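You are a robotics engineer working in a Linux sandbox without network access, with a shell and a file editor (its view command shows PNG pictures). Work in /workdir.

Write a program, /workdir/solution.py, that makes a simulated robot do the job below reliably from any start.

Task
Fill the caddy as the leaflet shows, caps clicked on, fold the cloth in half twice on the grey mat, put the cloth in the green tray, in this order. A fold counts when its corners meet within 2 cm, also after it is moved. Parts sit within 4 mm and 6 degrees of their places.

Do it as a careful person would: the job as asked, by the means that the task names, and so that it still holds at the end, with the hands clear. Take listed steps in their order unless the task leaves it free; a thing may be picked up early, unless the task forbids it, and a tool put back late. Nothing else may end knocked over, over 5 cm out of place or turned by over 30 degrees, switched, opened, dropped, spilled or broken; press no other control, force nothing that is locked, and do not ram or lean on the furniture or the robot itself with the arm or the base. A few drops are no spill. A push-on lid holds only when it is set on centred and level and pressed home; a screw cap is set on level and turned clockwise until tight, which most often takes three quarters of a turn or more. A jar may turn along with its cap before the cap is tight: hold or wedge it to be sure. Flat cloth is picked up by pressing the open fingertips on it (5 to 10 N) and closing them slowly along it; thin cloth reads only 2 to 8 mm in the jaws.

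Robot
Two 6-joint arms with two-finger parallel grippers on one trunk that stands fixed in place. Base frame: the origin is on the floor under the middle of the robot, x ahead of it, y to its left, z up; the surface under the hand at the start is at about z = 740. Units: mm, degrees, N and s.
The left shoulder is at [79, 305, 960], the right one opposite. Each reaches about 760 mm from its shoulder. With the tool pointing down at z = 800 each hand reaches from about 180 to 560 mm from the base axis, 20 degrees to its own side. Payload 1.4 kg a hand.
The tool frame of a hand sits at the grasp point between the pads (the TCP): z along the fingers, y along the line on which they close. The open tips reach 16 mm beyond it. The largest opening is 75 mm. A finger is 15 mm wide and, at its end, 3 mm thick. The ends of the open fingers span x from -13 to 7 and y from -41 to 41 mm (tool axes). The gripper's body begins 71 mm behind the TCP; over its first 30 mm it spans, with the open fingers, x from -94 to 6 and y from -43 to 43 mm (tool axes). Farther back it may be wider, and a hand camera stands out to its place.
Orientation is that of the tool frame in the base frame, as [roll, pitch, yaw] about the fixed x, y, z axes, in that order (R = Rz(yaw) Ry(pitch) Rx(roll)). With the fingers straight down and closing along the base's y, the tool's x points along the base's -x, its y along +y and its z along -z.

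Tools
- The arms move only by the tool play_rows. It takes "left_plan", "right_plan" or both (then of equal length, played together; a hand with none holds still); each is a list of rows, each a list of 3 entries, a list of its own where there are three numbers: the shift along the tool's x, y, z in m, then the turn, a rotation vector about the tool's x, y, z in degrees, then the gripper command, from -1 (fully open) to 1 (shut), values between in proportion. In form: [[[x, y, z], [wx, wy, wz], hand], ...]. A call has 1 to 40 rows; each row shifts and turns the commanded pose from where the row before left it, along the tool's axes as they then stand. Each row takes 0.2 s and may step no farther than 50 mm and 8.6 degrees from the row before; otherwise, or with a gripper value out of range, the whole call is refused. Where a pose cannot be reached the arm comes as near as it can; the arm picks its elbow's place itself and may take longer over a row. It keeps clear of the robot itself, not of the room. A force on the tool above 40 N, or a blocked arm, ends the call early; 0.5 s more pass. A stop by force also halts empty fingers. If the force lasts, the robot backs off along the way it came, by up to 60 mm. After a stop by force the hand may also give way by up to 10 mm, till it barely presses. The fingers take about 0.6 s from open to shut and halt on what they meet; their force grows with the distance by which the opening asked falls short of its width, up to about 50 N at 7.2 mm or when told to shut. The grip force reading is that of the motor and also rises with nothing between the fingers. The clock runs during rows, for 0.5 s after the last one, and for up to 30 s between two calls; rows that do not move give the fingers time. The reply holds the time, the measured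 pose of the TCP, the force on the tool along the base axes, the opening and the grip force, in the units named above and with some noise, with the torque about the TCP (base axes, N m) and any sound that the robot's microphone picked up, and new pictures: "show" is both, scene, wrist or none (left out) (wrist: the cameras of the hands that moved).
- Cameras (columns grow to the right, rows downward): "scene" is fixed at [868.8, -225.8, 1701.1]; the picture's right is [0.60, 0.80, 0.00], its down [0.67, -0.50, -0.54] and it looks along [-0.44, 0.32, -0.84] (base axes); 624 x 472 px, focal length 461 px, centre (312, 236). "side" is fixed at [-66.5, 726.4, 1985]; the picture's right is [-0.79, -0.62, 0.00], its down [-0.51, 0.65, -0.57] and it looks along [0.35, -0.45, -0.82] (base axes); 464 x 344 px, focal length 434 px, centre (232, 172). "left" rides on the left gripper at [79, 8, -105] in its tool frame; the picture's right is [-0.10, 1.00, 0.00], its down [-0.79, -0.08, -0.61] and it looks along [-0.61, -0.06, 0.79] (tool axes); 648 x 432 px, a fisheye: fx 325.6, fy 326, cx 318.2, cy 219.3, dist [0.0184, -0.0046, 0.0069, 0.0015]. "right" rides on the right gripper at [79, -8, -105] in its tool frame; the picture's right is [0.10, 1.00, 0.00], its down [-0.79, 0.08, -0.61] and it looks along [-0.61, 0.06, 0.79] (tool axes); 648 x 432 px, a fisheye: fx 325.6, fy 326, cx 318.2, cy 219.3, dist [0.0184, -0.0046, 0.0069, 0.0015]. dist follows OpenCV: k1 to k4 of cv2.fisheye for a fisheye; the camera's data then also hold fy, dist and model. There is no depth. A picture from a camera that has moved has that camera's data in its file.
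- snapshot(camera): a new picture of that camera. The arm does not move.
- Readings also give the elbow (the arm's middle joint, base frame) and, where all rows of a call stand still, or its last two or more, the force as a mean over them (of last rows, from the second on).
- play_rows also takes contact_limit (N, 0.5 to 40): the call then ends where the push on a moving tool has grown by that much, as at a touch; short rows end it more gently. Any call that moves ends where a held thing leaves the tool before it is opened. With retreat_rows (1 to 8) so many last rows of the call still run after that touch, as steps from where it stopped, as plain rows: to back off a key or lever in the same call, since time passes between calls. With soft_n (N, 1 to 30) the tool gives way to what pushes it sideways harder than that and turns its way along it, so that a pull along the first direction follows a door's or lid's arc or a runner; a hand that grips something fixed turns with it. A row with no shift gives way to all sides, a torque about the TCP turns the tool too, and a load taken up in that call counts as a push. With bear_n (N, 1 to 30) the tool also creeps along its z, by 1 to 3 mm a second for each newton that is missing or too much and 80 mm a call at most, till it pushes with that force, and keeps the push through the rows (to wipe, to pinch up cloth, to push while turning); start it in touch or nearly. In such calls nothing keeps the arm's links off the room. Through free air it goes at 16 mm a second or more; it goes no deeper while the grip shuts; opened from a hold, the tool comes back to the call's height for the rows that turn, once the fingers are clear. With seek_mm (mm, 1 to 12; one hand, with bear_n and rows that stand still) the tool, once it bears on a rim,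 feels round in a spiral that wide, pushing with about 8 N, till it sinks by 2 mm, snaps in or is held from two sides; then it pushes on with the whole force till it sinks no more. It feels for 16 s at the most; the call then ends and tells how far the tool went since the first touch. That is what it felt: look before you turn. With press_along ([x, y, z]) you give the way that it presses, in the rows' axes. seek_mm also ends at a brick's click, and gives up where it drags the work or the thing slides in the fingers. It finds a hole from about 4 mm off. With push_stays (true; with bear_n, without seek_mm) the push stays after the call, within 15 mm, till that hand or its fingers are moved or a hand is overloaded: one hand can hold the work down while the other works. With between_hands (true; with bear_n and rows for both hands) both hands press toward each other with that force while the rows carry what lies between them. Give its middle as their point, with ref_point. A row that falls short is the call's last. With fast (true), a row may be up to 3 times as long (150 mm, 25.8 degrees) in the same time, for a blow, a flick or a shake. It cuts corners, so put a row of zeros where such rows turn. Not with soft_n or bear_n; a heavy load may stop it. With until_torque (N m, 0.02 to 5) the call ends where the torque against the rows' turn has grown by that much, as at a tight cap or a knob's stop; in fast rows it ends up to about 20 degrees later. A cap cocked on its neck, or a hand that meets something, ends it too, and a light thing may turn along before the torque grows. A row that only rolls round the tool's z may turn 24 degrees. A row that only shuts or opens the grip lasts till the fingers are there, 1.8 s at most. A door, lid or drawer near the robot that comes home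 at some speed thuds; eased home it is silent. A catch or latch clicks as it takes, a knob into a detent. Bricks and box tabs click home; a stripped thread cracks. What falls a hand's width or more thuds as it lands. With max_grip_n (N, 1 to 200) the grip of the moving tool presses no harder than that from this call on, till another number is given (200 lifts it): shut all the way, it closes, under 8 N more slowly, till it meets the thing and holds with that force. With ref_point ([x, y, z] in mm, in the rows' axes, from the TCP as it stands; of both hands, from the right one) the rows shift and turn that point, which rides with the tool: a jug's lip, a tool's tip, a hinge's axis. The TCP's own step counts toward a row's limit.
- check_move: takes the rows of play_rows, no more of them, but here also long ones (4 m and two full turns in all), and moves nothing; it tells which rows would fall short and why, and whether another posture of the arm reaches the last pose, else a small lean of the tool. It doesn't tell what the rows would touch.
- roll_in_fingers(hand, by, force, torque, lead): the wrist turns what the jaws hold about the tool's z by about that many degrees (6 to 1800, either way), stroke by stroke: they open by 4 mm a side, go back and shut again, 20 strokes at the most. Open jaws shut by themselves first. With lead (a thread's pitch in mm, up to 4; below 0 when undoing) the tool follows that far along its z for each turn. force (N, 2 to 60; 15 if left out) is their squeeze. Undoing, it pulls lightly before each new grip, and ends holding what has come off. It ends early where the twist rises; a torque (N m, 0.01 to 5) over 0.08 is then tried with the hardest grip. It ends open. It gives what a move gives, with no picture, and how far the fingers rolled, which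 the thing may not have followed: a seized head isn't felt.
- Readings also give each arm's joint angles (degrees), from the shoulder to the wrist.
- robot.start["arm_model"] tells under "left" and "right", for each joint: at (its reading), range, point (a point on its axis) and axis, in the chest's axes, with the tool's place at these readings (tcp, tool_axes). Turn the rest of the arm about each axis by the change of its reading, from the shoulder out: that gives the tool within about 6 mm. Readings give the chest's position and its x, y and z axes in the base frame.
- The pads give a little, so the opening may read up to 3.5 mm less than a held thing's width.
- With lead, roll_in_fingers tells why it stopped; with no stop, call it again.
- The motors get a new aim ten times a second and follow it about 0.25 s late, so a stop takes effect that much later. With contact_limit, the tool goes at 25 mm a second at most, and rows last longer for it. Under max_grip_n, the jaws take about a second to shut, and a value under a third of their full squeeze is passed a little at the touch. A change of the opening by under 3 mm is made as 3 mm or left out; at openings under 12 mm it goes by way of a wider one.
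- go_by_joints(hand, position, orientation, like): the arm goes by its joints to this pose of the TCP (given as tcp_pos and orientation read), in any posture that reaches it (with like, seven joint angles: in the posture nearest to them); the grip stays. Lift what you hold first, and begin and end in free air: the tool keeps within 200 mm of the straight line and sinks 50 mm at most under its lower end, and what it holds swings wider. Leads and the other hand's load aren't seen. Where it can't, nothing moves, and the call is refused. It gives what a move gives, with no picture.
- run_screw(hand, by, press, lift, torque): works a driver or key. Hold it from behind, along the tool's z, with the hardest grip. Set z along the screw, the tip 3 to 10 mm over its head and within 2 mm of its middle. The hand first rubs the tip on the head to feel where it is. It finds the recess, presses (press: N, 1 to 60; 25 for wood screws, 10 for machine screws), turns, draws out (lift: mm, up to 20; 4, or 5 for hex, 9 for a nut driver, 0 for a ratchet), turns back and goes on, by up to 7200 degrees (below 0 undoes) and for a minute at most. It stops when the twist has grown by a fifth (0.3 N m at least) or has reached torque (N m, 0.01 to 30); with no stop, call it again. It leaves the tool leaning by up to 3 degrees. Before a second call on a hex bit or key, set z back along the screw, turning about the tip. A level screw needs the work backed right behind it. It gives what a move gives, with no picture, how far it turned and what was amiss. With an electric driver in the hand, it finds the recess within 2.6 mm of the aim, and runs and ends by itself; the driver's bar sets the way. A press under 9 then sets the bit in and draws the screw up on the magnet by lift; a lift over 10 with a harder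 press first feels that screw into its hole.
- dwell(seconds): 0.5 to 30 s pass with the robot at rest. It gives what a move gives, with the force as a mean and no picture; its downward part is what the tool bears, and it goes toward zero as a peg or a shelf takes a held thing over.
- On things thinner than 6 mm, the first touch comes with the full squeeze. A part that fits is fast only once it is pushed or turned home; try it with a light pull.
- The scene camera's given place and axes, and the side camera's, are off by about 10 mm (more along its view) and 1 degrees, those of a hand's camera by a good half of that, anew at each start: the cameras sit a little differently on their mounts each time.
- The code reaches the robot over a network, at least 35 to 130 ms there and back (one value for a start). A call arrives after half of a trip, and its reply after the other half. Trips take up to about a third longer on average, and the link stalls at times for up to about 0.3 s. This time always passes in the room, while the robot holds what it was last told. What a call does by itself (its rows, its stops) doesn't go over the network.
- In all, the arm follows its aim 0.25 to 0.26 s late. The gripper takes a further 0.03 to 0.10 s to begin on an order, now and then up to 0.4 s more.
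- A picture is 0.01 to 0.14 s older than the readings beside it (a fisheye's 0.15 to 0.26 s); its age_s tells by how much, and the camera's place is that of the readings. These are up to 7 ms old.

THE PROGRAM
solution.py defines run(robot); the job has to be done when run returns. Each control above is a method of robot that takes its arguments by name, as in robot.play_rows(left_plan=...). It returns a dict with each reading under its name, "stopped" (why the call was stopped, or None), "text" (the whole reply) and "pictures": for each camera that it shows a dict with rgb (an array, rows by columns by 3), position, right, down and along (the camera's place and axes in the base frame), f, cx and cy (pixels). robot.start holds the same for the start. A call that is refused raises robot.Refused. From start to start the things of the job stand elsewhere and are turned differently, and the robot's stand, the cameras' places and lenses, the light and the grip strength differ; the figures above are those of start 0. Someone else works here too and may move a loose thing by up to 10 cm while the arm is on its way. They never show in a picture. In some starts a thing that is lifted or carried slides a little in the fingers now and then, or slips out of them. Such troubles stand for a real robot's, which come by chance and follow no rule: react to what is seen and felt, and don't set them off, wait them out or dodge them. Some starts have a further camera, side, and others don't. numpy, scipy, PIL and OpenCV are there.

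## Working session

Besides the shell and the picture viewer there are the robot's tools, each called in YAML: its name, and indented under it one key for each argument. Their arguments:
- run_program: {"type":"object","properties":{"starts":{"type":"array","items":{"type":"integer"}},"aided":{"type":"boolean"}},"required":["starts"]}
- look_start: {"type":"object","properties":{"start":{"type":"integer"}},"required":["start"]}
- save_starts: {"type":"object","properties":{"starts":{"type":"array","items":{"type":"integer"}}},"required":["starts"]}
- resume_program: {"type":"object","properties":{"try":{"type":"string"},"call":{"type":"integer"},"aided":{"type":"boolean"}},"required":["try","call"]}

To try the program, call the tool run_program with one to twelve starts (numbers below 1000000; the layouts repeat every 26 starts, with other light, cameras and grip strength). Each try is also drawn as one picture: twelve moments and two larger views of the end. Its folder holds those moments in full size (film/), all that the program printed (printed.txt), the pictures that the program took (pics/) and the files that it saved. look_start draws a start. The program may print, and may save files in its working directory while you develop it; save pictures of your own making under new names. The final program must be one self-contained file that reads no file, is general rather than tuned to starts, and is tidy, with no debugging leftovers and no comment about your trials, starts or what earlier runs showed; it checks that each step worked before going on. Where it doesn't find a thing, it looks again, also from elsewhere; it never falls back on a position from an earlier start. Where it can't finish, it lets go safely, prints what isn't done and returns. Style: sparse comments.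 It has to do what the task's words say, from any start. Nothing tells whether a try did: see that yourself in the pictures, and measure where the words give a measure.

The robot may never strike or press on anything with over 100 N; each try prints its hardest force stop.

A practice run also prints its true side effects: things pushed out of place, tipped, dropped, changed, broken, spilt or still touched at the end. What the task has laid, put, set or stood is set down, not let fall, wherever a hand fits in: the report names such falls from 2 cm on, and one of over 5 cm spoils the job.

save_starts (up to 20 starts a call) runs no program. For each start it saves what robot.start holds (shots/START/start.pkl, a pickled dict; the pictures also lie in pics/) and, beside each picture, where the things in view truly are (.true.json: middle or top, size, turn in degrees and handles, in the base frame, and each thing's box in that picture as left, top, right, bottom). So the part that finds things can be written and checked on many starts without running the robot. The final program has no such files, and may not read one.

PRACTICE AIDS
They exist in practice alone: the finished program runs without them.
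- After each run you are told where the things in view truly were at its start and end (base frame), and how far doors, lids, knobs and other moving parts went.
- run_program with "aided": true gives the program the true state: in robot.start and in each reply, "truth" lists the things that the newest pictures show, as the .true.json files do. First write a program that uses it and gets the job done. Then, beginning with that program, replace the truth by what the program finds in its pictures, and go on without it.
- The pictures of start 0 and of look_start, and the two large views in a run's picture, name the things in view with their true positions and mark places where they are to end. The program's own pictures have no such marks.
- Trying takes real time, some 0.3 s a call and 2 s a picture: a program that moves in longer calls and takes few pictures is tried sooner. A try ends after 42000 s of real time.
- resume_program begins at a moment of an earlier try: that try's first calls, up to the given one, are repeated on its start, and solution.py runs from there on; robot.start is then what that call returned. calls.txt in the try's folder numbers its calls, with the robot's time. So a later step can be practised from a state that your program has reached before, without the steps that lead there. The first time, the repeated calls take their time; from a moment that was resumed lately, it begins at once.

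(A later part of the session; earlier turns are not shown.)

View /workdir/tmp/a.png

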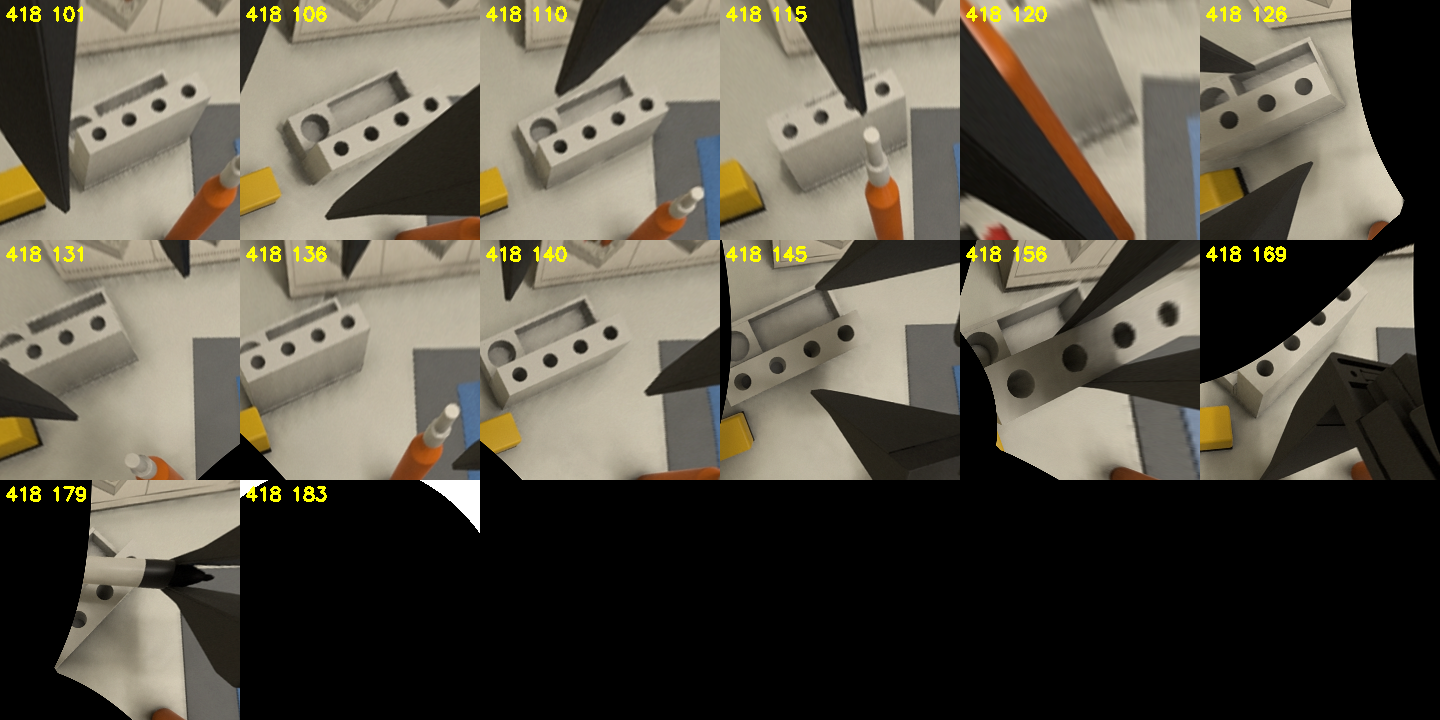

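run_program:
  starts: [421,422,423,424,425,426,427,428,429,430]

```text
start 421: the program ran to its end; ended at 1189 s after 575 calls; force stops 0; side effects: none; picture: runs/220_start421/film.png
truly, at the start (base frame, mm): marker caddy middle [531.0, 163.0, 764.0], turned -99.0 degrees; black marker middle [323.0, 297.0, 755.0], turned -90.0 degrees; blue marker middle [323.0, 385.0, 755.0], turned -90.0 degrees; red marker middle [323.0, 255.0, 755.0], turned -90.0 degrees; green marker middle [323.0, 341.0, 755.0], turned -90.0 degrees; board eraser middle [517.0, 336.0, 755.0], turned -20.0 degrees; board spray bottle middle [419.0, 202.0, 798.0], turned -156.0 degrees; black marker cap middle [343.0, 101.0, 751.0], turned 99.0 degrees; blue marker cap middle [231.0, 158.0, 750.0], turned -84.0 degrees; red marker cap middle [426.0, 338.0, 750.0], turned -93.0 degrees; green marker cap middle [353.0, 176.0, 750.0], turned -27.0 degrees; cloth middle [416.0, -91.0, 744.0], its own corners [[245.0, 42.0, 743.0], [282.0, -262.0, 743.0], [587.0, -219.0, 743.0], [552.0, 67.0, 746.0]], 99% lying open; grey mat top [434.0, -105.0, 742.0], turned -90.0 degrees; tray top [625.0, -400.0, 744.0], turned -85.0 degrees; leaflet middle [754.0, 142.0, 873.0], turned -86.0 degrees
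truly, at the end (base frame, mm): marker caddy middle [531.0, 163.0, 764.0], turned -99.0 degrees; black marker middle [570.0, 223.0, 810.0], turned -112.0 degrees; blue marker middle [564.0, 181.0, 811.0], turned -141.0 degrees; red marker middle [558.0, 138.0, 811.0], turned -145.0 degrees; green marker middle [551.0, 94.0, 812.0], turned -63.0 degrees; board eraser middle [515.0, 194.0, 762.0], turned 81.0 degrees; board spray bottle middle [500.0, 107.0, 806.0], turned 145.0 degrees; black marker cap middle [570.0, 224.0, 865.0], turned 103.0 degrees; blue marker cap middle [564.0, 181.0, 865.0], turned 163.0 degrees; red marker cap middle [558.0, 138.0, 866.0], turned -159.0 degrees; green marker cap middle [551.0, 94.0, 866.0], turned -173.0 degrees; cloth middle [622.0, -420.0, 748.0], its own corners [[698.0, -483.0, 753.0], [698.0, -485.0, 752.0], [701.0, -487.0, 746.0], [699.0, -482.0, 754.0]], 26% lying open; grey mat top [434.0, -105.0, 742.0], turned -90.0 degrees; tray top [616.0, -409.0, 744.0], turned -87.0 degrees
Done

start 422: the program ran to its end; ended at 1291 s after 599 calls; force stops 0; side effects: none; picture: runs/220_start422/film.png
truly, at the start (base frame, mm): marker caddy middle [545.0, 317.0, 763.0], turned 88.0 degrees; black marker middle [323.0, 397.0, 755.0], turned -90.0 degrees; blue marker middle [323.0, 485.0, 755.0], turned -90.0 degrees; red marker middle [323.0, 355.0, 755.0], turned -90.0 degrees; green marker middle [323.0, 441.0, 755.0], turned -90.0 degrees; board eraser middle [494.0, 482.0, 755.0], turned 7.0 degrees; board spray bottle middle [415.0, 212.0, 798.0], turned 90.0 degrees; black marker cap middle [208.0, 421.0, 750.0], turned -66.0 degrees; blue marker cap middle [341.0, 232.0, 750.0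], turned -174.0 degrees; red marker cap middle [415.0, 297.0, 750.0], turned -3.0 degrees; green marker cap middle [333.0, 305.0, 750.0], turned -129.0 degrees; cloth middle [410.0, 6.0, 744.0], its own corners [[239.0, 139.0, 743.0], [276.0, -165.0, 743.0], [581.0, -122.0, 743.0], [546.0, 165.0, 743.0]], 99% lying open; grey mat top [434.0, -5.0, 742.0], turned -90.0 degrees; tray top [505.0, -336.0, 744.0], turned -95.0 degrees
truly, at the end (base frame, mm): marker caddy middle [542.0, 317.0, 763.0], turned 68.0 degrees; black marker middle [489.0, 267.0, 810.0], turned -128.0 degrees; blue marker middle [506.0, 308.0, 810.0], turned -127.0 degrees; red marker middle [522.0, 349.0, 810.0], turned -127.0 degrees; green marker middle [540.0, 388.0, 810.0], turned -108.0 degrees; board eraser middle [552.0, 283.0, 761.0], turned 68.0 degrees; board spray bottle middle [584.0, 367.0, 804.0], turned 64.0 degrees; black marker cap middle [489.0, 267.0, 864.0], turned 157.0 degrees; blue marker cap middle [506.0, 308.0, 864.0], turned -111.0 degrees; red marker cap middle [522.0, 349.0, 864.0], turned 133.0 degrees; green marker cap middle [540.0, 388.0, 864.0], turned 129.0 degrees; cloth middle [514.0, -349.0, 750.0], its own corners [[579.0, -426.0, 755.0], [577.0, -424.0, 747.0], [576.0, -424.0, 745.0], [582.0, -425.0, 756.0]], 26% lying open; grey mat top [434.0, -5.0, 742.0], turned -90.0 degrees; tray top [505.0, -336.0, 744.0], turned -95.0 degrees
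Done

start 423: the program ran to its end; ended at 1240 s after 617 calls; force stops 0; side effects: none; picture: runs/220_start423/film.png
truly, at the start (base frame, mm): marker caddy middle [600.0, 240.0, 763.0], turned -34.0 degrees; black marker middle [373.0, 347.0, 755.0], turned -90.0 degrees; blue marker middle [373.0, 435.0, 755.0], turned -90.0 degrees; red marker middle [373.0, 305.0, 755.0], turned -90.0 degrees; green marker middle [373.0, 391.0, 755.0], turned -90.0 degrees; board eraser middle [492.0, 425.0, 755.0], turned 103.0 degrees; board spray bottle middle [419.0, 254.0, 798.0], turned -165.0 degrees; black marker cap middle [304.0, 213.0, 750.0], turned -160.0 degrees; blue marker cap middle [267.0, 444.0, 750.0], turned -97.0 degrees; red marker cap middle [596.0, 382.0, 750.0], turned 16.0 degrees; green marker cap middle [416.0, 181.0, 750.0], turned -50.0 degrees; cloth middle [500.0, -75.0, 744.0], its own corners [[331.0, 61.0, 743.0], [363.0, -243.0, 743.0], [669.0, -206.0, 743.0], [639.0, 81.0, 743.0]], 99% lying open; grey mat top [484.0, -55.0, 742.0], turned -90.0 degrees; tray top [533.0, -362.0, 744.0], turned -83.0 degrees
truly, at the end (base frame, mm): marker caddy middle [600.0, 240.0, 763.0], turned -34.0 degrees; black marker middle [562.0, 302.0, 810.0], turned -40.0 degrees; blue marker middle [598.0, 278.0, 810.0], turned -45.0 degrees; red marker middle [635.0, 253.0, 810.0], turned -51.0 degrees; green marker middle [671.0, 228.0, 810.0], turned -50.0 degrees; board eraser middle [565.0, 240.0, 761.0], turned -35.0 degrees; board spray bottle middle [639.0, 188.0, 804.0], turned 157.0 degrees; black marker cap middle [562.0, 302.0, 864.0], turned 137.0 degrees; blue marker cap middle [598.0, 278.0, 864.0],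 turned -113.0 degrees; red marker cap middle [635.0, 253.0, 864.0], turned -169.0 degrees; green marker cap middle [671.0, 228.0, 864.0], turned -153.0 degrees; cloth middle [546.0, -378.0, 748.0], its own corners [[614.0, -449.0, 756.0], [617.0, -451.0, 751.0], [615.0, -450.0, 745.0], [616.0, -447.0, 757.0]], 26% lying open; grey mat top [484.0, -55.0, 742.0], turned -90.0 degrees; tray top [541.0, -359.0, 744.0], turned -93.0 degrees
Done

start 424: the program ran to its end; ended at 1162 s after 574 calls; force stops 0; side effects: none; picture: runs/220_start424/film.png
truly, at the start (base frame, mm): marker caddy middle [509.0, 365.0, 763.0], turned -87.0 degrees; black marker middle [373.0, 447.0, 755.0], turned -90.0 degrees; blue marker middle [373.0, 535.0, 755.0], turned -90.0 degrees; red marker middle [373.0, 405.0, 755.0], turned -90.0 degrees; green marker middle [373.0, 491.0, 755.0], turned -90.0 degrees; board eraser middle [637.0, 502.0, 755.0], turned -116.0 degrees; board spray bottle middle [415.0, 343.0, 798.0], turned -106.0 degrees; black marker cap middle [613.0, 318.0, 750.0], turned 94.0 degrees; blue marker cap middle [420.0, 271.0, 750.0], turned -88.0 degrees; red marker cap middle [431.0, 579.0, 750.0], turned -26.0 degrees; green marker cap middle [342.0, 284.0, 750.0], turned -119.0 degrees; cloth middle [509.0, 49.0, 744.0], its own corners [[362.0, 208.0, 743.0], [348.0, -97.0, 743.0], [656.0, -105.0, 743.0], [670.0, 183.0, 743.0]], 98% lying open; grey mat top [484.0, 45.0, 742.0], turned -90.0 degrees; tray top [582.0, -289.0, 744.0], turned -89.0 degrees
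truly, at the end (base frame, mm): marker caddy middle [509.0, 365.0, 763.0], turned -87.0 degrees; black marker middle [536.0, 432.0, 810.0], turned -124.0 degrees; blue marker middle [538.0, 390.0, 810.0], turned -113.0 degrees; red marker middle [540.0, 344.0, 810.0], turned -20.0 degrees; green marker middle [542.0, 302.0, 810.0], turned -41.0 degrees; board eraser middle [487.0, 392.0, 761.0], turned -88.0 degrees; board spray bottle middle [492.0, 305.0, 804.0], turned 153.0 degrees; black marker cap middle [536.0, 432.0, 864.0], turned 162.0 degrees; blue marker cap middle [538.0, 390.0, 864.0], turned 174.0 degrees; red marker cap middle [540.0, 344.0, 864.0], turned -148.0 degrees; green marker cap middle [542.0, 302.0, 864.0], turned 151.0 degrees; cloth middle [592.0, -305.0, 749.0], its own corners [[669.0, -370.0, 762.0], [667.0, -369.0, 758.0], [669.0, -362.0, 752.0], [669.0, -364.0, 762.0]], 26% lying open; grey mat top [484.0, 45.0, 742.0], turned -90.0 degrees; tray top [582.0, -289.0, 744.0], turned -89.0 degrees
Done

start 425: the program ran to its end; ended at 1367 s after 711 calls; force stops 0; side effects: none; picture: runs/220_start425/film.png
truly, at the start (base frame, mm): marker caddy middle [582.0, 322.0, 763.0], turned 65.0 degrees; black marker middle [373.0, 397.0, 755.0], turned -90.0 degrees; blue marker middle [373.0, 485.0, 755.0], turned -90.0 degrees; red marker middle [373.0, 355.0, 755.0], turned -90.0 degrees; green marker middle [373.0, 441.0, 755.0], turned -90.0 degrees; board eraser middle [562.0, 470.0, 755.0], turned -5.0 degrees; board spray bottle middle [333.0, 272.0, 798.0], turned -104.0 degrees; black marker cap middle [276.0, 460.0, 750.0], turned 119.0 degrees; blue marker cap middle [436.0, 239.0, 750.0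], turned 45.0 degrees; red marker cap middle [266.0, 327.0, 750.0], turned -142.0 degrees; green marker cap middle [263.0, 205.0, 750.0], turned -49.0 degrees; cloth middle [459.0, -14.0, 744.0], its own corners [[303.0, 136.0, 743.0], [307.0, -169.0, 743.0], [615.0, -159.0, 743.0], [611.0, 129.0, 743.0]], 100% lying open; grey mat top [484.0, -5.0, 742.0], turned -90.0 degrees; tray top [659.0, -333.0, 744.0], turned -99.0 degrees
truly, at the end (base frame, mm): marker caddy middle [582.0, 322.0, 763.0], turned 65.0 degrees; black marker middle [527.0, 274.0, 810.0], turned -131.0 degrees; blue marker middle [546.0, 315.0, 810.0], turned -130.0 degrees; red marker middle [565.0, 355.0, 810.0], turned -128.0 degrees; green marker middle [584.0, 395.0, 810.0], turned -103.0 degrees; board eraser middle [589.0, 288.0, 761.0], turned 66.0 degrees; board spray bottle middle [627.0, 370.0, 804.0], turned -106.0 degrees; black marker cap middle [527.0, 274.0, 864.0], turned 123.0 degrees; blue marker cap middle [546.0, 315.0, 864.0], turned 165.0 degrees; red marker cap middle [565.0, 355.0, 864.0], turned 165.0 degrees; green marker cap middle [584.0, 395.0, 864.0], turned 145.0 degrees; cloth middle [655.0, -338.0, 749.0], its own corners [[714.0, -416.0, 759.0], [714.0, -422.0, 757.0], [717.0, -422.0, 747.0], [715.0, -409.0, 756.0]], 27% lying open; grey mat top [484.0, -5.0, 742.0], turned -90.0 degrees; tray top [645.0, -331.0, 744.0], turned -98.0 degrees
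Done

start 426: the program ran to its end; ended at 1192 s after 606 calls; force stops 0; side effects: none; picture: runs/220_start426/film.png
truly, at the start (base frame, mm): marker caddy middle [579.0, 254.0, 763.0], turned -179.0 degrees; black marker middle [373.0, 397.0, 755.0], turned -90.0 degrees; blue marker middle [373.0, 485.0, 755.0], turned -90.0 degrees; red marker middle [373.0, 355.0, 755.0], turned -90.0 degrees; green marker middle [373.0, 441.0, 755.0], turned -90.0 degrees; board eraser middle [529.0, 449.0, 755.0], turned -17.0 degrees; board spray bottle middle [423.0, 208.0, 798.0], turned -63.0 degrees; black marker cap middle [666.0, 360.0, 750.0], turned -51.0 degrees; blue marker cap middle [280.0, 279.0, 750.0], turned -36.0 degrees; red marker cap middle [370.0, 283.0, 750.0], turned -145.0 degrees; green marker cap middle [334.0, 205.0, 750.0], turned -9.0 degrees; cloth middle [518.0, -1.0, 744.0], its own corners [[345.0, 129.0, 743.0], [386.0, -174.0, 743.0], [691.0, -126.0, 741.0], [652.0, 160.0, 743.0]], 99% lying open; grey mat top [484.0, -5.0, 742.0], turned -90.0 degrees; tray top [676.0, -319.0, 744.0], turned -76.0 degrees
truly, at the end (base frame, mm): marker caddy middle [579.0, 254.0, 763.0], turned -179.0 degrees; black marker middle [645.0, 224.0, 810.0], turned -44.0 degrees; blue marker middle [602.0, 223.0, 810.0], turned -45.0 degrees; red marker middle [557.0, 224.0, 810.0], turned -54.0 degrees; green marker middle [514.0, 224.0, 810.0], turned -134.0 degrees; board eraser middle [606.0, 275.0, 761.0], turned 1.0 degrees; board spray bottle middle [517.0, 274.0, 804.0], turned -138.0 degrees; black marker cap middle [645.0, 224.0, 864.0], turned 76.0 degrees; blue marker cap middle [602.0, 223.0, 864.0],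 turned 121.0 degrees; red marker cap middle [557.0, 224.0, 864.0], turned -107.0 degrees; green marker cap middle [514.0, 224.0, 864.0], turned 86.0 degrees; cloth middle [674.0, -341.0, 748.0], its own corners [[759.0, -398.0, 750.0], [757.0, -398.0, 747.0], [757.0, -396.0, 745.0], [758.0, -395.0, 751.0]], 26% lying open; grey mat top [484.0, -5.0, 742.0], turned -90.0 degrees; tray top [666.0, -334.0, 744.0], turned -78.0 degrees
Done

start 427: the program ran to its end; ended at 1437 s after 709 calls; force stops 0; side effects: none; picture: runs/220_start427/film.png
truly, at the start (base frame, mm): marker caddy middle [539.0, 300.0, 763.0], turned -90.0 degrees; black marker middle [373.0, 397.0, 755.0], turned -90.0 degrees; blue marker middle [373.0, 485.0, 755.0], turned -90.0 degrees; red marker middle [373.0, 355.0, 755.0], turned -90.0 degrees; green marker middle [373.0, 441.0, 755.0], turned -90.0 degrees; board eraser middle [629.0, 298.0, 755.0], turned -92.0 degrees; board spray bottle middle [408.0, 210.0, 798.0], turned -75.0 degrees; black marker cap middle [654.0, 428.0, 750.0], turned -149.0 degrees; blue marker cap middle [272.0, 336.0, 750.0], turned 53.0 degrees; red marker cap middle [321.0, 265.0, 750.0], turned 180.0 degrees; green marker cap middle [325.0, 205.0, 750.0], turned -41.0 degrees; cloth middle [458.0, 2.0, 744.0], its own corners [[303.0, 154.0, 743.0], [305.0, -152.0, 743.0], [613.0, -145.0, 743.0], [612.0, 144.0, 743.0]], 100% lying open; grey mat top [484.0, -5.0, 742.0], turned -90.0 degrees; tray top [663.0, -322.0, 744.0], turned -97.0 degrees
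truly, at the end (base frame, mm): marker caddy middle [503.0, 301.0, 763.0], turned -90.0 degrees; black marker middle [532.0, 366.0, 810.0], turned -124.0 degrees; blue marker middle [534.0, 323.0, 810.0], turned -103.0 degrees; red marker middle [533.0, 280.0, 810.0], turned -125.0 degrees; green marker middle [532.0, 235.0, 810.0], turned -44.0 degrees; board eraser middle [482.0, 329.0, 761.0], turned 90.0 degrees; board spray bottle middle [483.0, 241.0, 804.0], turned -129.0 degrees; black marker cap middle [532.0, 366.0, 864.0], turned 76.0 degrees; blue marker cap middle [534.0, 323.0, 864.0], turned 155.0 degrees; red marker cap middle [533.0, 280.0, 864.0], turned 151.0 degrees; green marker cap middle [532.0, 235.0, 864.0], turned -152.0 degrees; cloth middle [666.0, -339.0, 748.0], its own corners [[734.0, -415.0, 751.0], [732.0, -415.0, 749.0], [731.0, -414.0, 746.0], [737.0, -412.0, 752.0]], 26% lying open; grey mat top [484.0, -5.0, 742.0], turned -90.0 degrees; tray top [659.0, -321.0, 744.0], turned -96.0 degrees
Done

start 428: the program ran to its end; ended at 1310 s after 630 calls; force stops 0; side effects: none; picture: runs/220_start428/film.png
truly, at the start (base frame, mm): marker caddy middle [571.0, 362.0, 763.0], turned -6.0 degrees; black marker middle [423.0, 497.0, 755.0], turned -90.0 degrees; blue marker middle [423.0, 585.0, 755.0], turned -90.0 degrees; red marker middle [423.0, 455.0, 755.0], turned -90.0 degrees; green marker middle [423.0, 541.0, 755.0], turned -90.0 degrees; board eraser middle [563.0, 501.0, 755.0], turned -7.0 degrees; board spray bottle middle [325.0, 233.0, 798.0], turned 72.0 degrees; black marker cap middle [327.0, 352.0, 750.0], turned 163.0 degrees; blue marker cap middle [429.0, 307.0, 750.0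], turned -158.0 degrees; red marker cap middle [325.0, 452.0, 750.0], turned -124.0 degrees; green marker cap middle [723.0, 469.0, 750.0], turned -174.0 degrees; cloth middle [534.0, 95.0, 744.0], its own corners [[363.0, 227.0, 743.0], [400.0, -76.0, 743.0], [705.0, -32.0, 743.0], [670.0, 253.0, 743.0]], 99% lying open; grey mat top [534.0, 95.0, 742.0], turned -90.0 degrees; tray top [695.0, -223.0, 744.0], turned -107.0 degrees
truly, at the end (base frame, mm): marker caddy middle [547.0, 333.0, 764.0], turned -6.0 degrees; black marker middle [485.0, 371.0, 810.0], turned -53.0 degrees; blue marker middle [529.0, 367.0, 810.0], turned -143.0 degrees; red marker middle [572.0, 362.0, 810.0], turned -142.0 degrees; green marker middle [615.0, 356.0, 810.0], turned -130.0 degrees; board eraser middle [518.0, 316.0, 763.0], turned -6.0 degrees; board spray bottle middle [606.0, 305.0, 806.0], turned -161.0 degrees; black marker cap middle [485.0, 372.0, 865.0], turned -106.0 degrees; blue marker cap middle [529.0, 368.0, 865.0], turned -116.0 degrees; red marker cap middle [572.0, 363.0, 865.0], turned -107.0 degrees; green marker cap middle [615.0, 357.0, 865.0], turned 134.0 degrees; cloth middle [673.0, -243.0, 748.0], its own corners [[723.0, -329.0, 756.0], [724.0, -334.0, 747.0], [725.0, -328.0, 745.0], [726.0, -328.0, 757.0]], 27% lying open; grey mat top [534.0, 95.0, 742.0], turned -90.0 degrees; tray top [672.0, -228.0, 744.0], turned -108.0 degrees
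Done

start 429: the program ran to its end; ended at 1425 s after 675 calls; force stops 0; side effects: none; picture: runs/220_start429/film.png
truly, at the start (base frame, mm): marker caddy middle [539.0, 350.0, 763.0], turned -90.0 degrees; black marker middle [373.0, 447.0, 755.0], turned -90.0 degrees; blue marker middle [373.0, 535.0, 755.0], turned -90.0 degrees; red marker middle [373.0, 405.0, 755.0], turned -90.0 degrees; green marker middle [373.0, 491.0, 755.0], turned -90.0 degrees; board eraser middle [590.0, 506.0, 755.0], turned 178.0 degrees; board spray bottle middle [324.0, 269.0, 798.0], turned -22.0 degrees; black marker cap middle [297.0, 352.0, 750.0], turned -135.0 degrees; blue marker cap middle [408.0, 255.0, 750.0], turned 131.0 degrees; red marker cap middle [680.0, 458.0, 750.0], turned -103.0 degrees; green marker cap middle [641.0, 355.0, 750.0], turned -53.0 degrees; cloth middle [471.0, 13.0, 744.0], its own corners [[302.0, 149.0, 743.0], [333.0, -155.0, 743.0], [639.0, -118.0, 743.0], [610.0, 169.0, 743.0]], 99% lying open; grey mat top [484.0, 45.0, 742.0], turned -90.0 degrees; tray top [588.0, -255.0, 744.0], turned -91.0 degrees
truly, at the end (base frame, mm): marker caddy middle [539.0, 350.0, 763.0], turned -90.0 degrees; black marker middle [569.0, 416.0, 810.0], turned -115.0 degrees; blue marker middle [570.0, 373.0, 810.0], turned -103.0 degrees; red marker middle [568.0, 328.0, 810.0], turned -45.0 degrees; green marker middle [568.0, 283.0, 810.0], turned -45.0 degrees; board eraser middle [518.0, 379.0, 761.0], turned -90.0 degrees; board spray bottle middle [518.0, 289.0, 804.0], turned -85.0 degrees; black marker cap middle [569.0, 416.0, 864.0], turned 178.0 degrees; blue marker cap middle [570.0, 373.0, 864.0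], turned 136.0 degrees; red marker cap middle [568.0, 328.0, 864.0], turned -162.0 degrees; green marker cap middle [568.0, 283.0, 864.0], turned -161.0 degrees; cloth middle [590.0, -276.0, 748.0], its own corners [[665.0, -348.0, 755.0], [663.0, -350.0, 747.0], [661.0, -348.0, 745.0], [662.0, -340.0, 754.0]], 25% lying open; grey mat top [484.0, 45.0, 742.0], turned -90.0 degrees; tray top [585.0, -260.0, 744.0], turned -93.0 degrees
Done

start 430: the program ran to its end; ended at 1232 s after 603 calls; force stops 0; side effects: none; picture: runs/220_start430/film.png
truly, at the start (base frame, mm): marker caddy middle [522.0, 297.0, 763.0], turned -86.0 degrees; black marker middle [373.0, 347.0, 755.0], turned -90.0 degrees; blue marker middle [373.0, 435.0, 755.0], turned -90.0 degrees; red marker middle [373.0, 305.0, 755.0], turned -90.0 degrees; green marker middle [373.0, 391.0, 755.0], turned -90.0 degrees; board eraser middle [652.0, 215.0, 755.0], turned -85.0 degrees; board spray bottle middle [535.0, 440.0, 798.0], turned 80.0 degrees; black marker cap middle [367.0, 246.0, 750.0], turned -37.0 degrees; blue marker cap middle [290.0, 194.0, 750.0], turned 41.0 degrees; red marker cap middle [377.0, 160.0, 750.0], turned 153.0 degrees; green marker cap middle [428.0, 218.0, 750.0], turned -153.0 degrees; cloth middle [520.0, -78.0, 744.0], its own corners [[362.0, 70.0, 743.0], [370.0, -235.0, 743.0], [678.0, -221.0, 743.0], [671.0, 67.0, 743.0]], 99% lying open; grey mat top [484.0, -55.0, 742.0], turned -90.0 degrees; tray top [715.0, -398.0, 744.0], turned -92.0 degrees
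truly, at the end (base frame, mm): marker caddy middle [522.0, 297.0, 763.0], turned -86.0 degrees; black marker middle [548.0, 365.0, 810.0], turned -101.0 degrees; blue marker middle [550.0, 321.0, 810.0], turned -60.0 degrees; red marker middle [553.0, 277.0, 810.0], turned -130.0 degrees; green marker middle [556.0, 234.0, 810.0], turned -42.0 degrees; board eraser middle [500.0, 324.0, 761.0], turned 94.0 degrees; board spray bottle middle [506.0, 236.0, 804.0], turned 72.0 degrees; black marker cap middle [548.0, 365.0, 864.0], turned 155.0 degrees; blue marker cap middle [550.0, 321.0, 864.0], turned 164.0 degrees; red marker cap middle [553.0, 277.0, 864.0], turned -136.0 degrees; green marker cap middle [556.0, 234.0, 864.0], turned -115.0 degrees; cloth middle [692.0, -411.0, 748.0], its own corners [[768.0, -478.0, 753.0], [768.0, -480.0, 752.0], [771.0, -476.0, 745.0], [768.0, -474.0, 754.0]], 26% lying open; grey mat top [484.0, -55.0, 742.0], turned -90.0 degrees; tray top [691.0, -394.0, 744.0], turned -92.0 degrees
Done
```

```bash
cd /workdir && cmp solution.py runs/220_start421/solution.py && echo same; cat > t203.py <<'EOF'
from solution import *
from mont import mont
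E={421:((531,163,-99),[570,223,564,181,558,138,551,94,515,194,500,107],81,[698,-483,753,698,-485,752,701,-487,746,699,-482,754],(625,-400,-85,616,-409,-87)),
422:((542,317,68),[489,267,506,308,522,349,540,388,552,283,584,367],68,[579,-426,755,577,-424,747,576,-424,745,582,-425,756],(505,-336,-95,505,-336,-95)),
423:((600,240,-34),[562,302,598,278,635,253,671,228,565,240,639,188],-35,[614,-449,756,617,-451,751,615,-450,745,616,-447,757],(533,-362,-83,541,-359,-93)),
424:((509,365,-87),[536,432,538,390,540,344,542,302,487,392,492,305],-88,[669,-370,762,667,-369,758,669,-362,752,669,-364,762],(582,-289,-89,582,-289,-89)),
425:((582,322,65),[527,274,546,315,565,355,584,395,589,288,627,370],66,[714,-416,759,714,-422,757,717,-422,747,715,-409,756],(659,-333,-99,645,-331,-98)),
426:((579,254,-179),[645,224,602,223,557,224,514,224,606,275,517,274],1,[759,-398,750,757,-398,747,757,-396,745,758,-395,751],(676,-319,-76,666,-334,-78)),
427:((503,301,-90),[532,366,534,323,533,280,532,235,482,329,483,241],90,[734,-415,751,732,-415,749,731,-414,746,737,-412,752],(663,-322,-97,659,-321,-96)),
428:((547,333,-6),[485,371,529,367,572,362,615,356,518,316,606,305],-6,[723,-329,756,724,-334,747,725,-328,745,726,-328,757],(695,-223,-107,672,-228,-108)),
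429:((539,350,-90),[569,416,570,373,568,328,568,283,518,379,518,289],-90,[665,-348,755,663,-350,747,661,-348,745,662,-340,754],(588,-255,-91,585,-260,-93)),
430:((522,297,-86),[548,365,550,321,553,277,556,234,500,324,506,236],94,[768,-478,753,768,-480,752,771,-476,745,768,-474,754],(715,-398,-92,691,-394,-92))}
S=np.array([HOLES[c] for c in ('black','blue','red','green')]+[POCKET,RING]);ims=[]
for s,(c,p,e,k,t) in E.items():
    d=norm(flat(c[0],c[1],0,c[2]).carry(S)[:,:2]-np.reshape(p,(6,2)));C=np.reshape(k,(4,3)).astype(float)
    print(s,'parts off',d.round(1),'eraser deg',(e-c[2]+90)%180-90,'corners %.1f'%max(norm(a-b) for a in C for b in C),'in tray %.0f'%np.abs(flat(t[3],t[4],0,t[5]).inv().carry(C)[:,:2]).max(),'tray %.0f mm %d deg'%(np.hypot(t[3]-t[0],t[4]-t[1]),t[5]-t[2]))
    ims.append(cv2.resize(cv2.imread('runs/220_start%d/film.png'%s)[600:],(800,250)))
mont(ims,2,'tmp/a.png',1,list(map(str,E)))
EOF
python3 t203.py; grep -n "#\|open(\|pickle\|truth\|imwrite\|imread\|print(\|^import\|^from" solution.py | cut -c1-170
```

```text
same
421 parts off [1.1 1.  1.6 1.1 1.3 2. ] eraser deg 0 corners 9.6 in tray 82 tray 13 mm -2 deg
422 parts off [0.5 0.2 0.6 1.8 2.2 1.1] eraser deg 0 corners 12.6 in tray 84 tray 0 mm 0 deg
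423 parts off [0.2 1.  0.4 0.5 2.1 1.4] eraser deg -1 corners 12.4 in tray 88 tray 9 mm -10 deg
424 parts off [0.7 1.5 0.6 1.4 1.2 2. ] eraser deg -1 corners 12.8 in tray 86 tray 0 mm 0 deg
425 parts off [0.9 0.6 1.  1.4 1.1 1.6] eraser deg 1 corners 15.9 in tray 84 tray 14 mm 1 deg
426 parts off [1.3 1.5 0.6 1.2 0.6 1.3] eraser deg 0 corners 6.2 in tray 82 tray 18 mm -2 deg
427 parts off [1.4 1.  1.  1.  1.4 1. ] eraser deg 0 corners 8.7 in tray 87 tray 4 mm 1 deg
428 parts off [1.4 2.  1.5 0.8 0.1 1.8] eraser deg 0 corners 12.0 in tray 85 tray 24 mm -1 deg
429 parts off [0.  1.4 1.  1.4 2.2 1. ] eraser deg 0 corners 12.2 in tray 86 tray 6 mm -2 deg
430 parts off [0.7 0.4 0.5 0.9 1.5 1.3] eraser deg 0 corners 9.7 in tray 83 tray 24 mm 0 deg
1:from contextlib import contextmanager, suppress
2:from functools import cached_property
3:from itertools import combinations, product
5:import cv2
6:import numpy as np
7:from scipy import sparse
8:from scipy.spatial.transform import Rotation
2385:            # An upper layer may jut out, but the bottom one can only have been drawn inward.
2592:            print(f'Stopped, as {trouble}. Not done: ' + ', '.join(list(steps)[k:]))
2594:    print('Done')
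```

View /workdir/tmp/a.png

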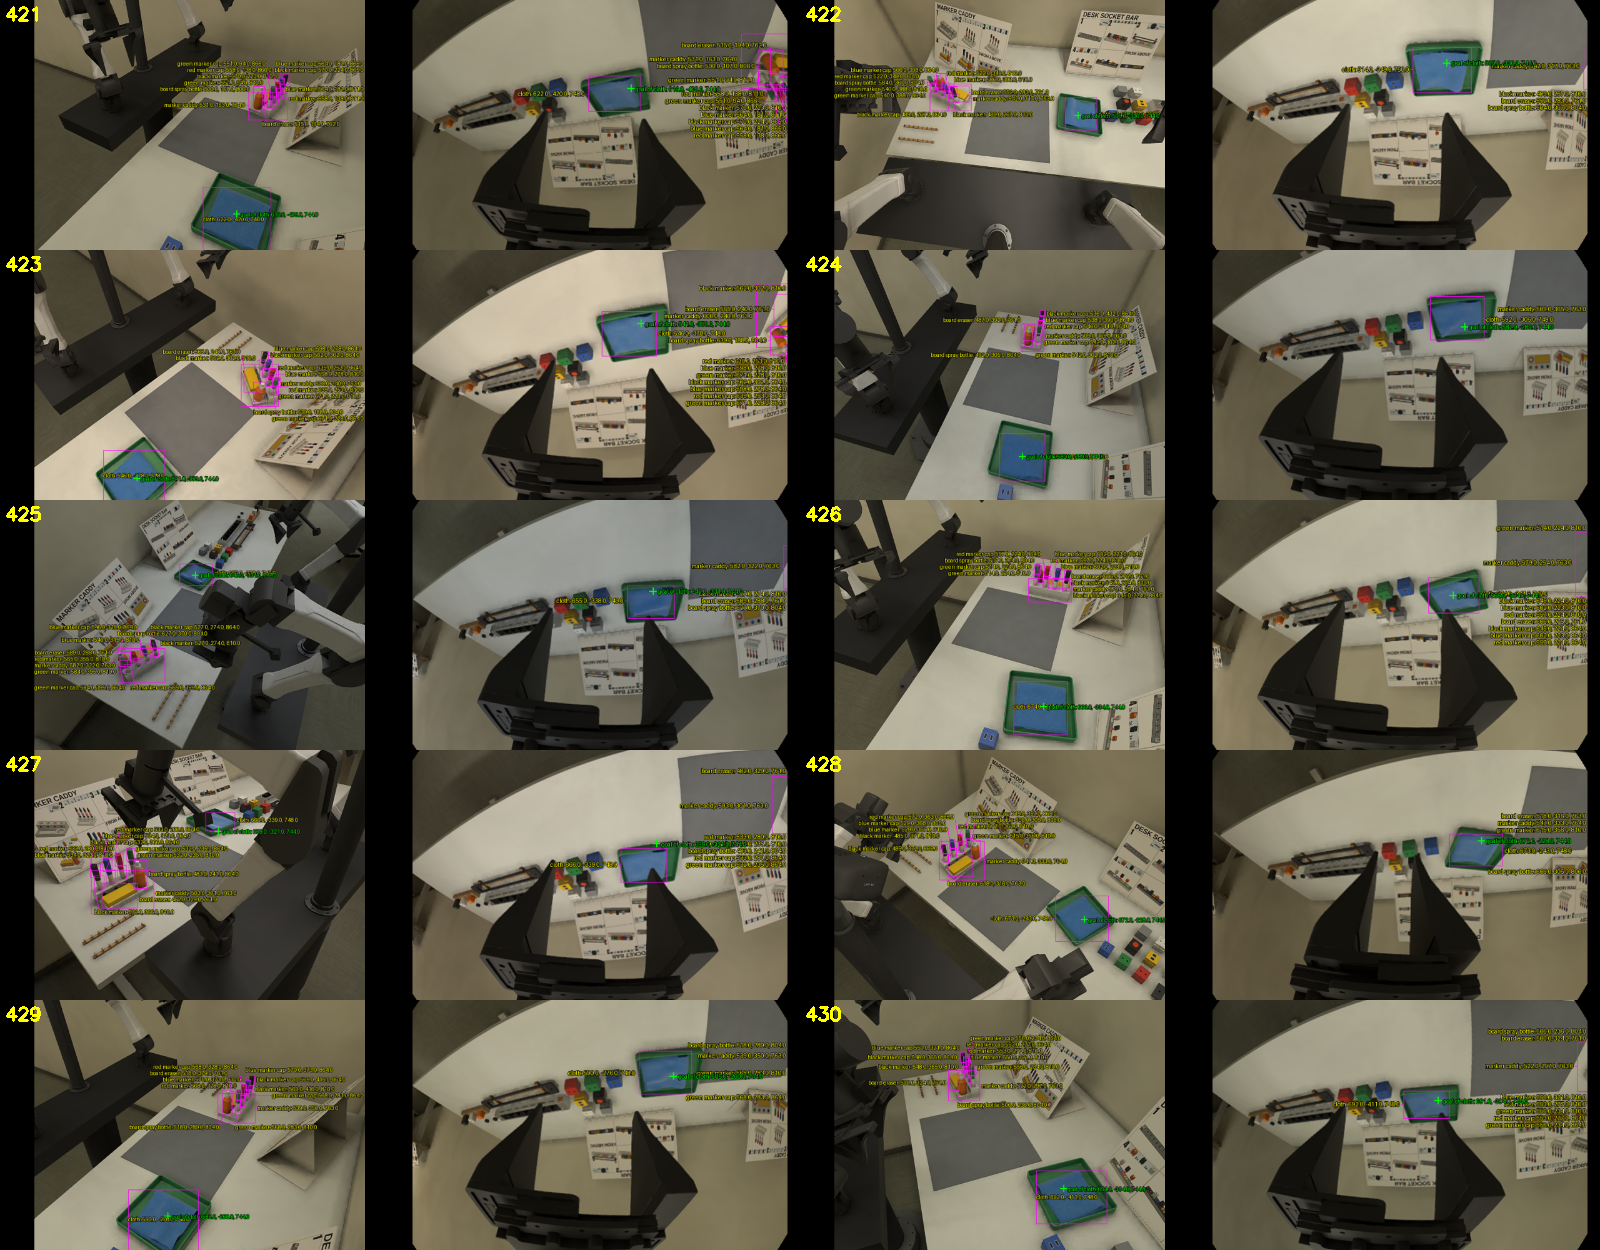

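```bash
cd /workdir; cmp solution.py dev/final220.txt
```

```text
(no output)
```

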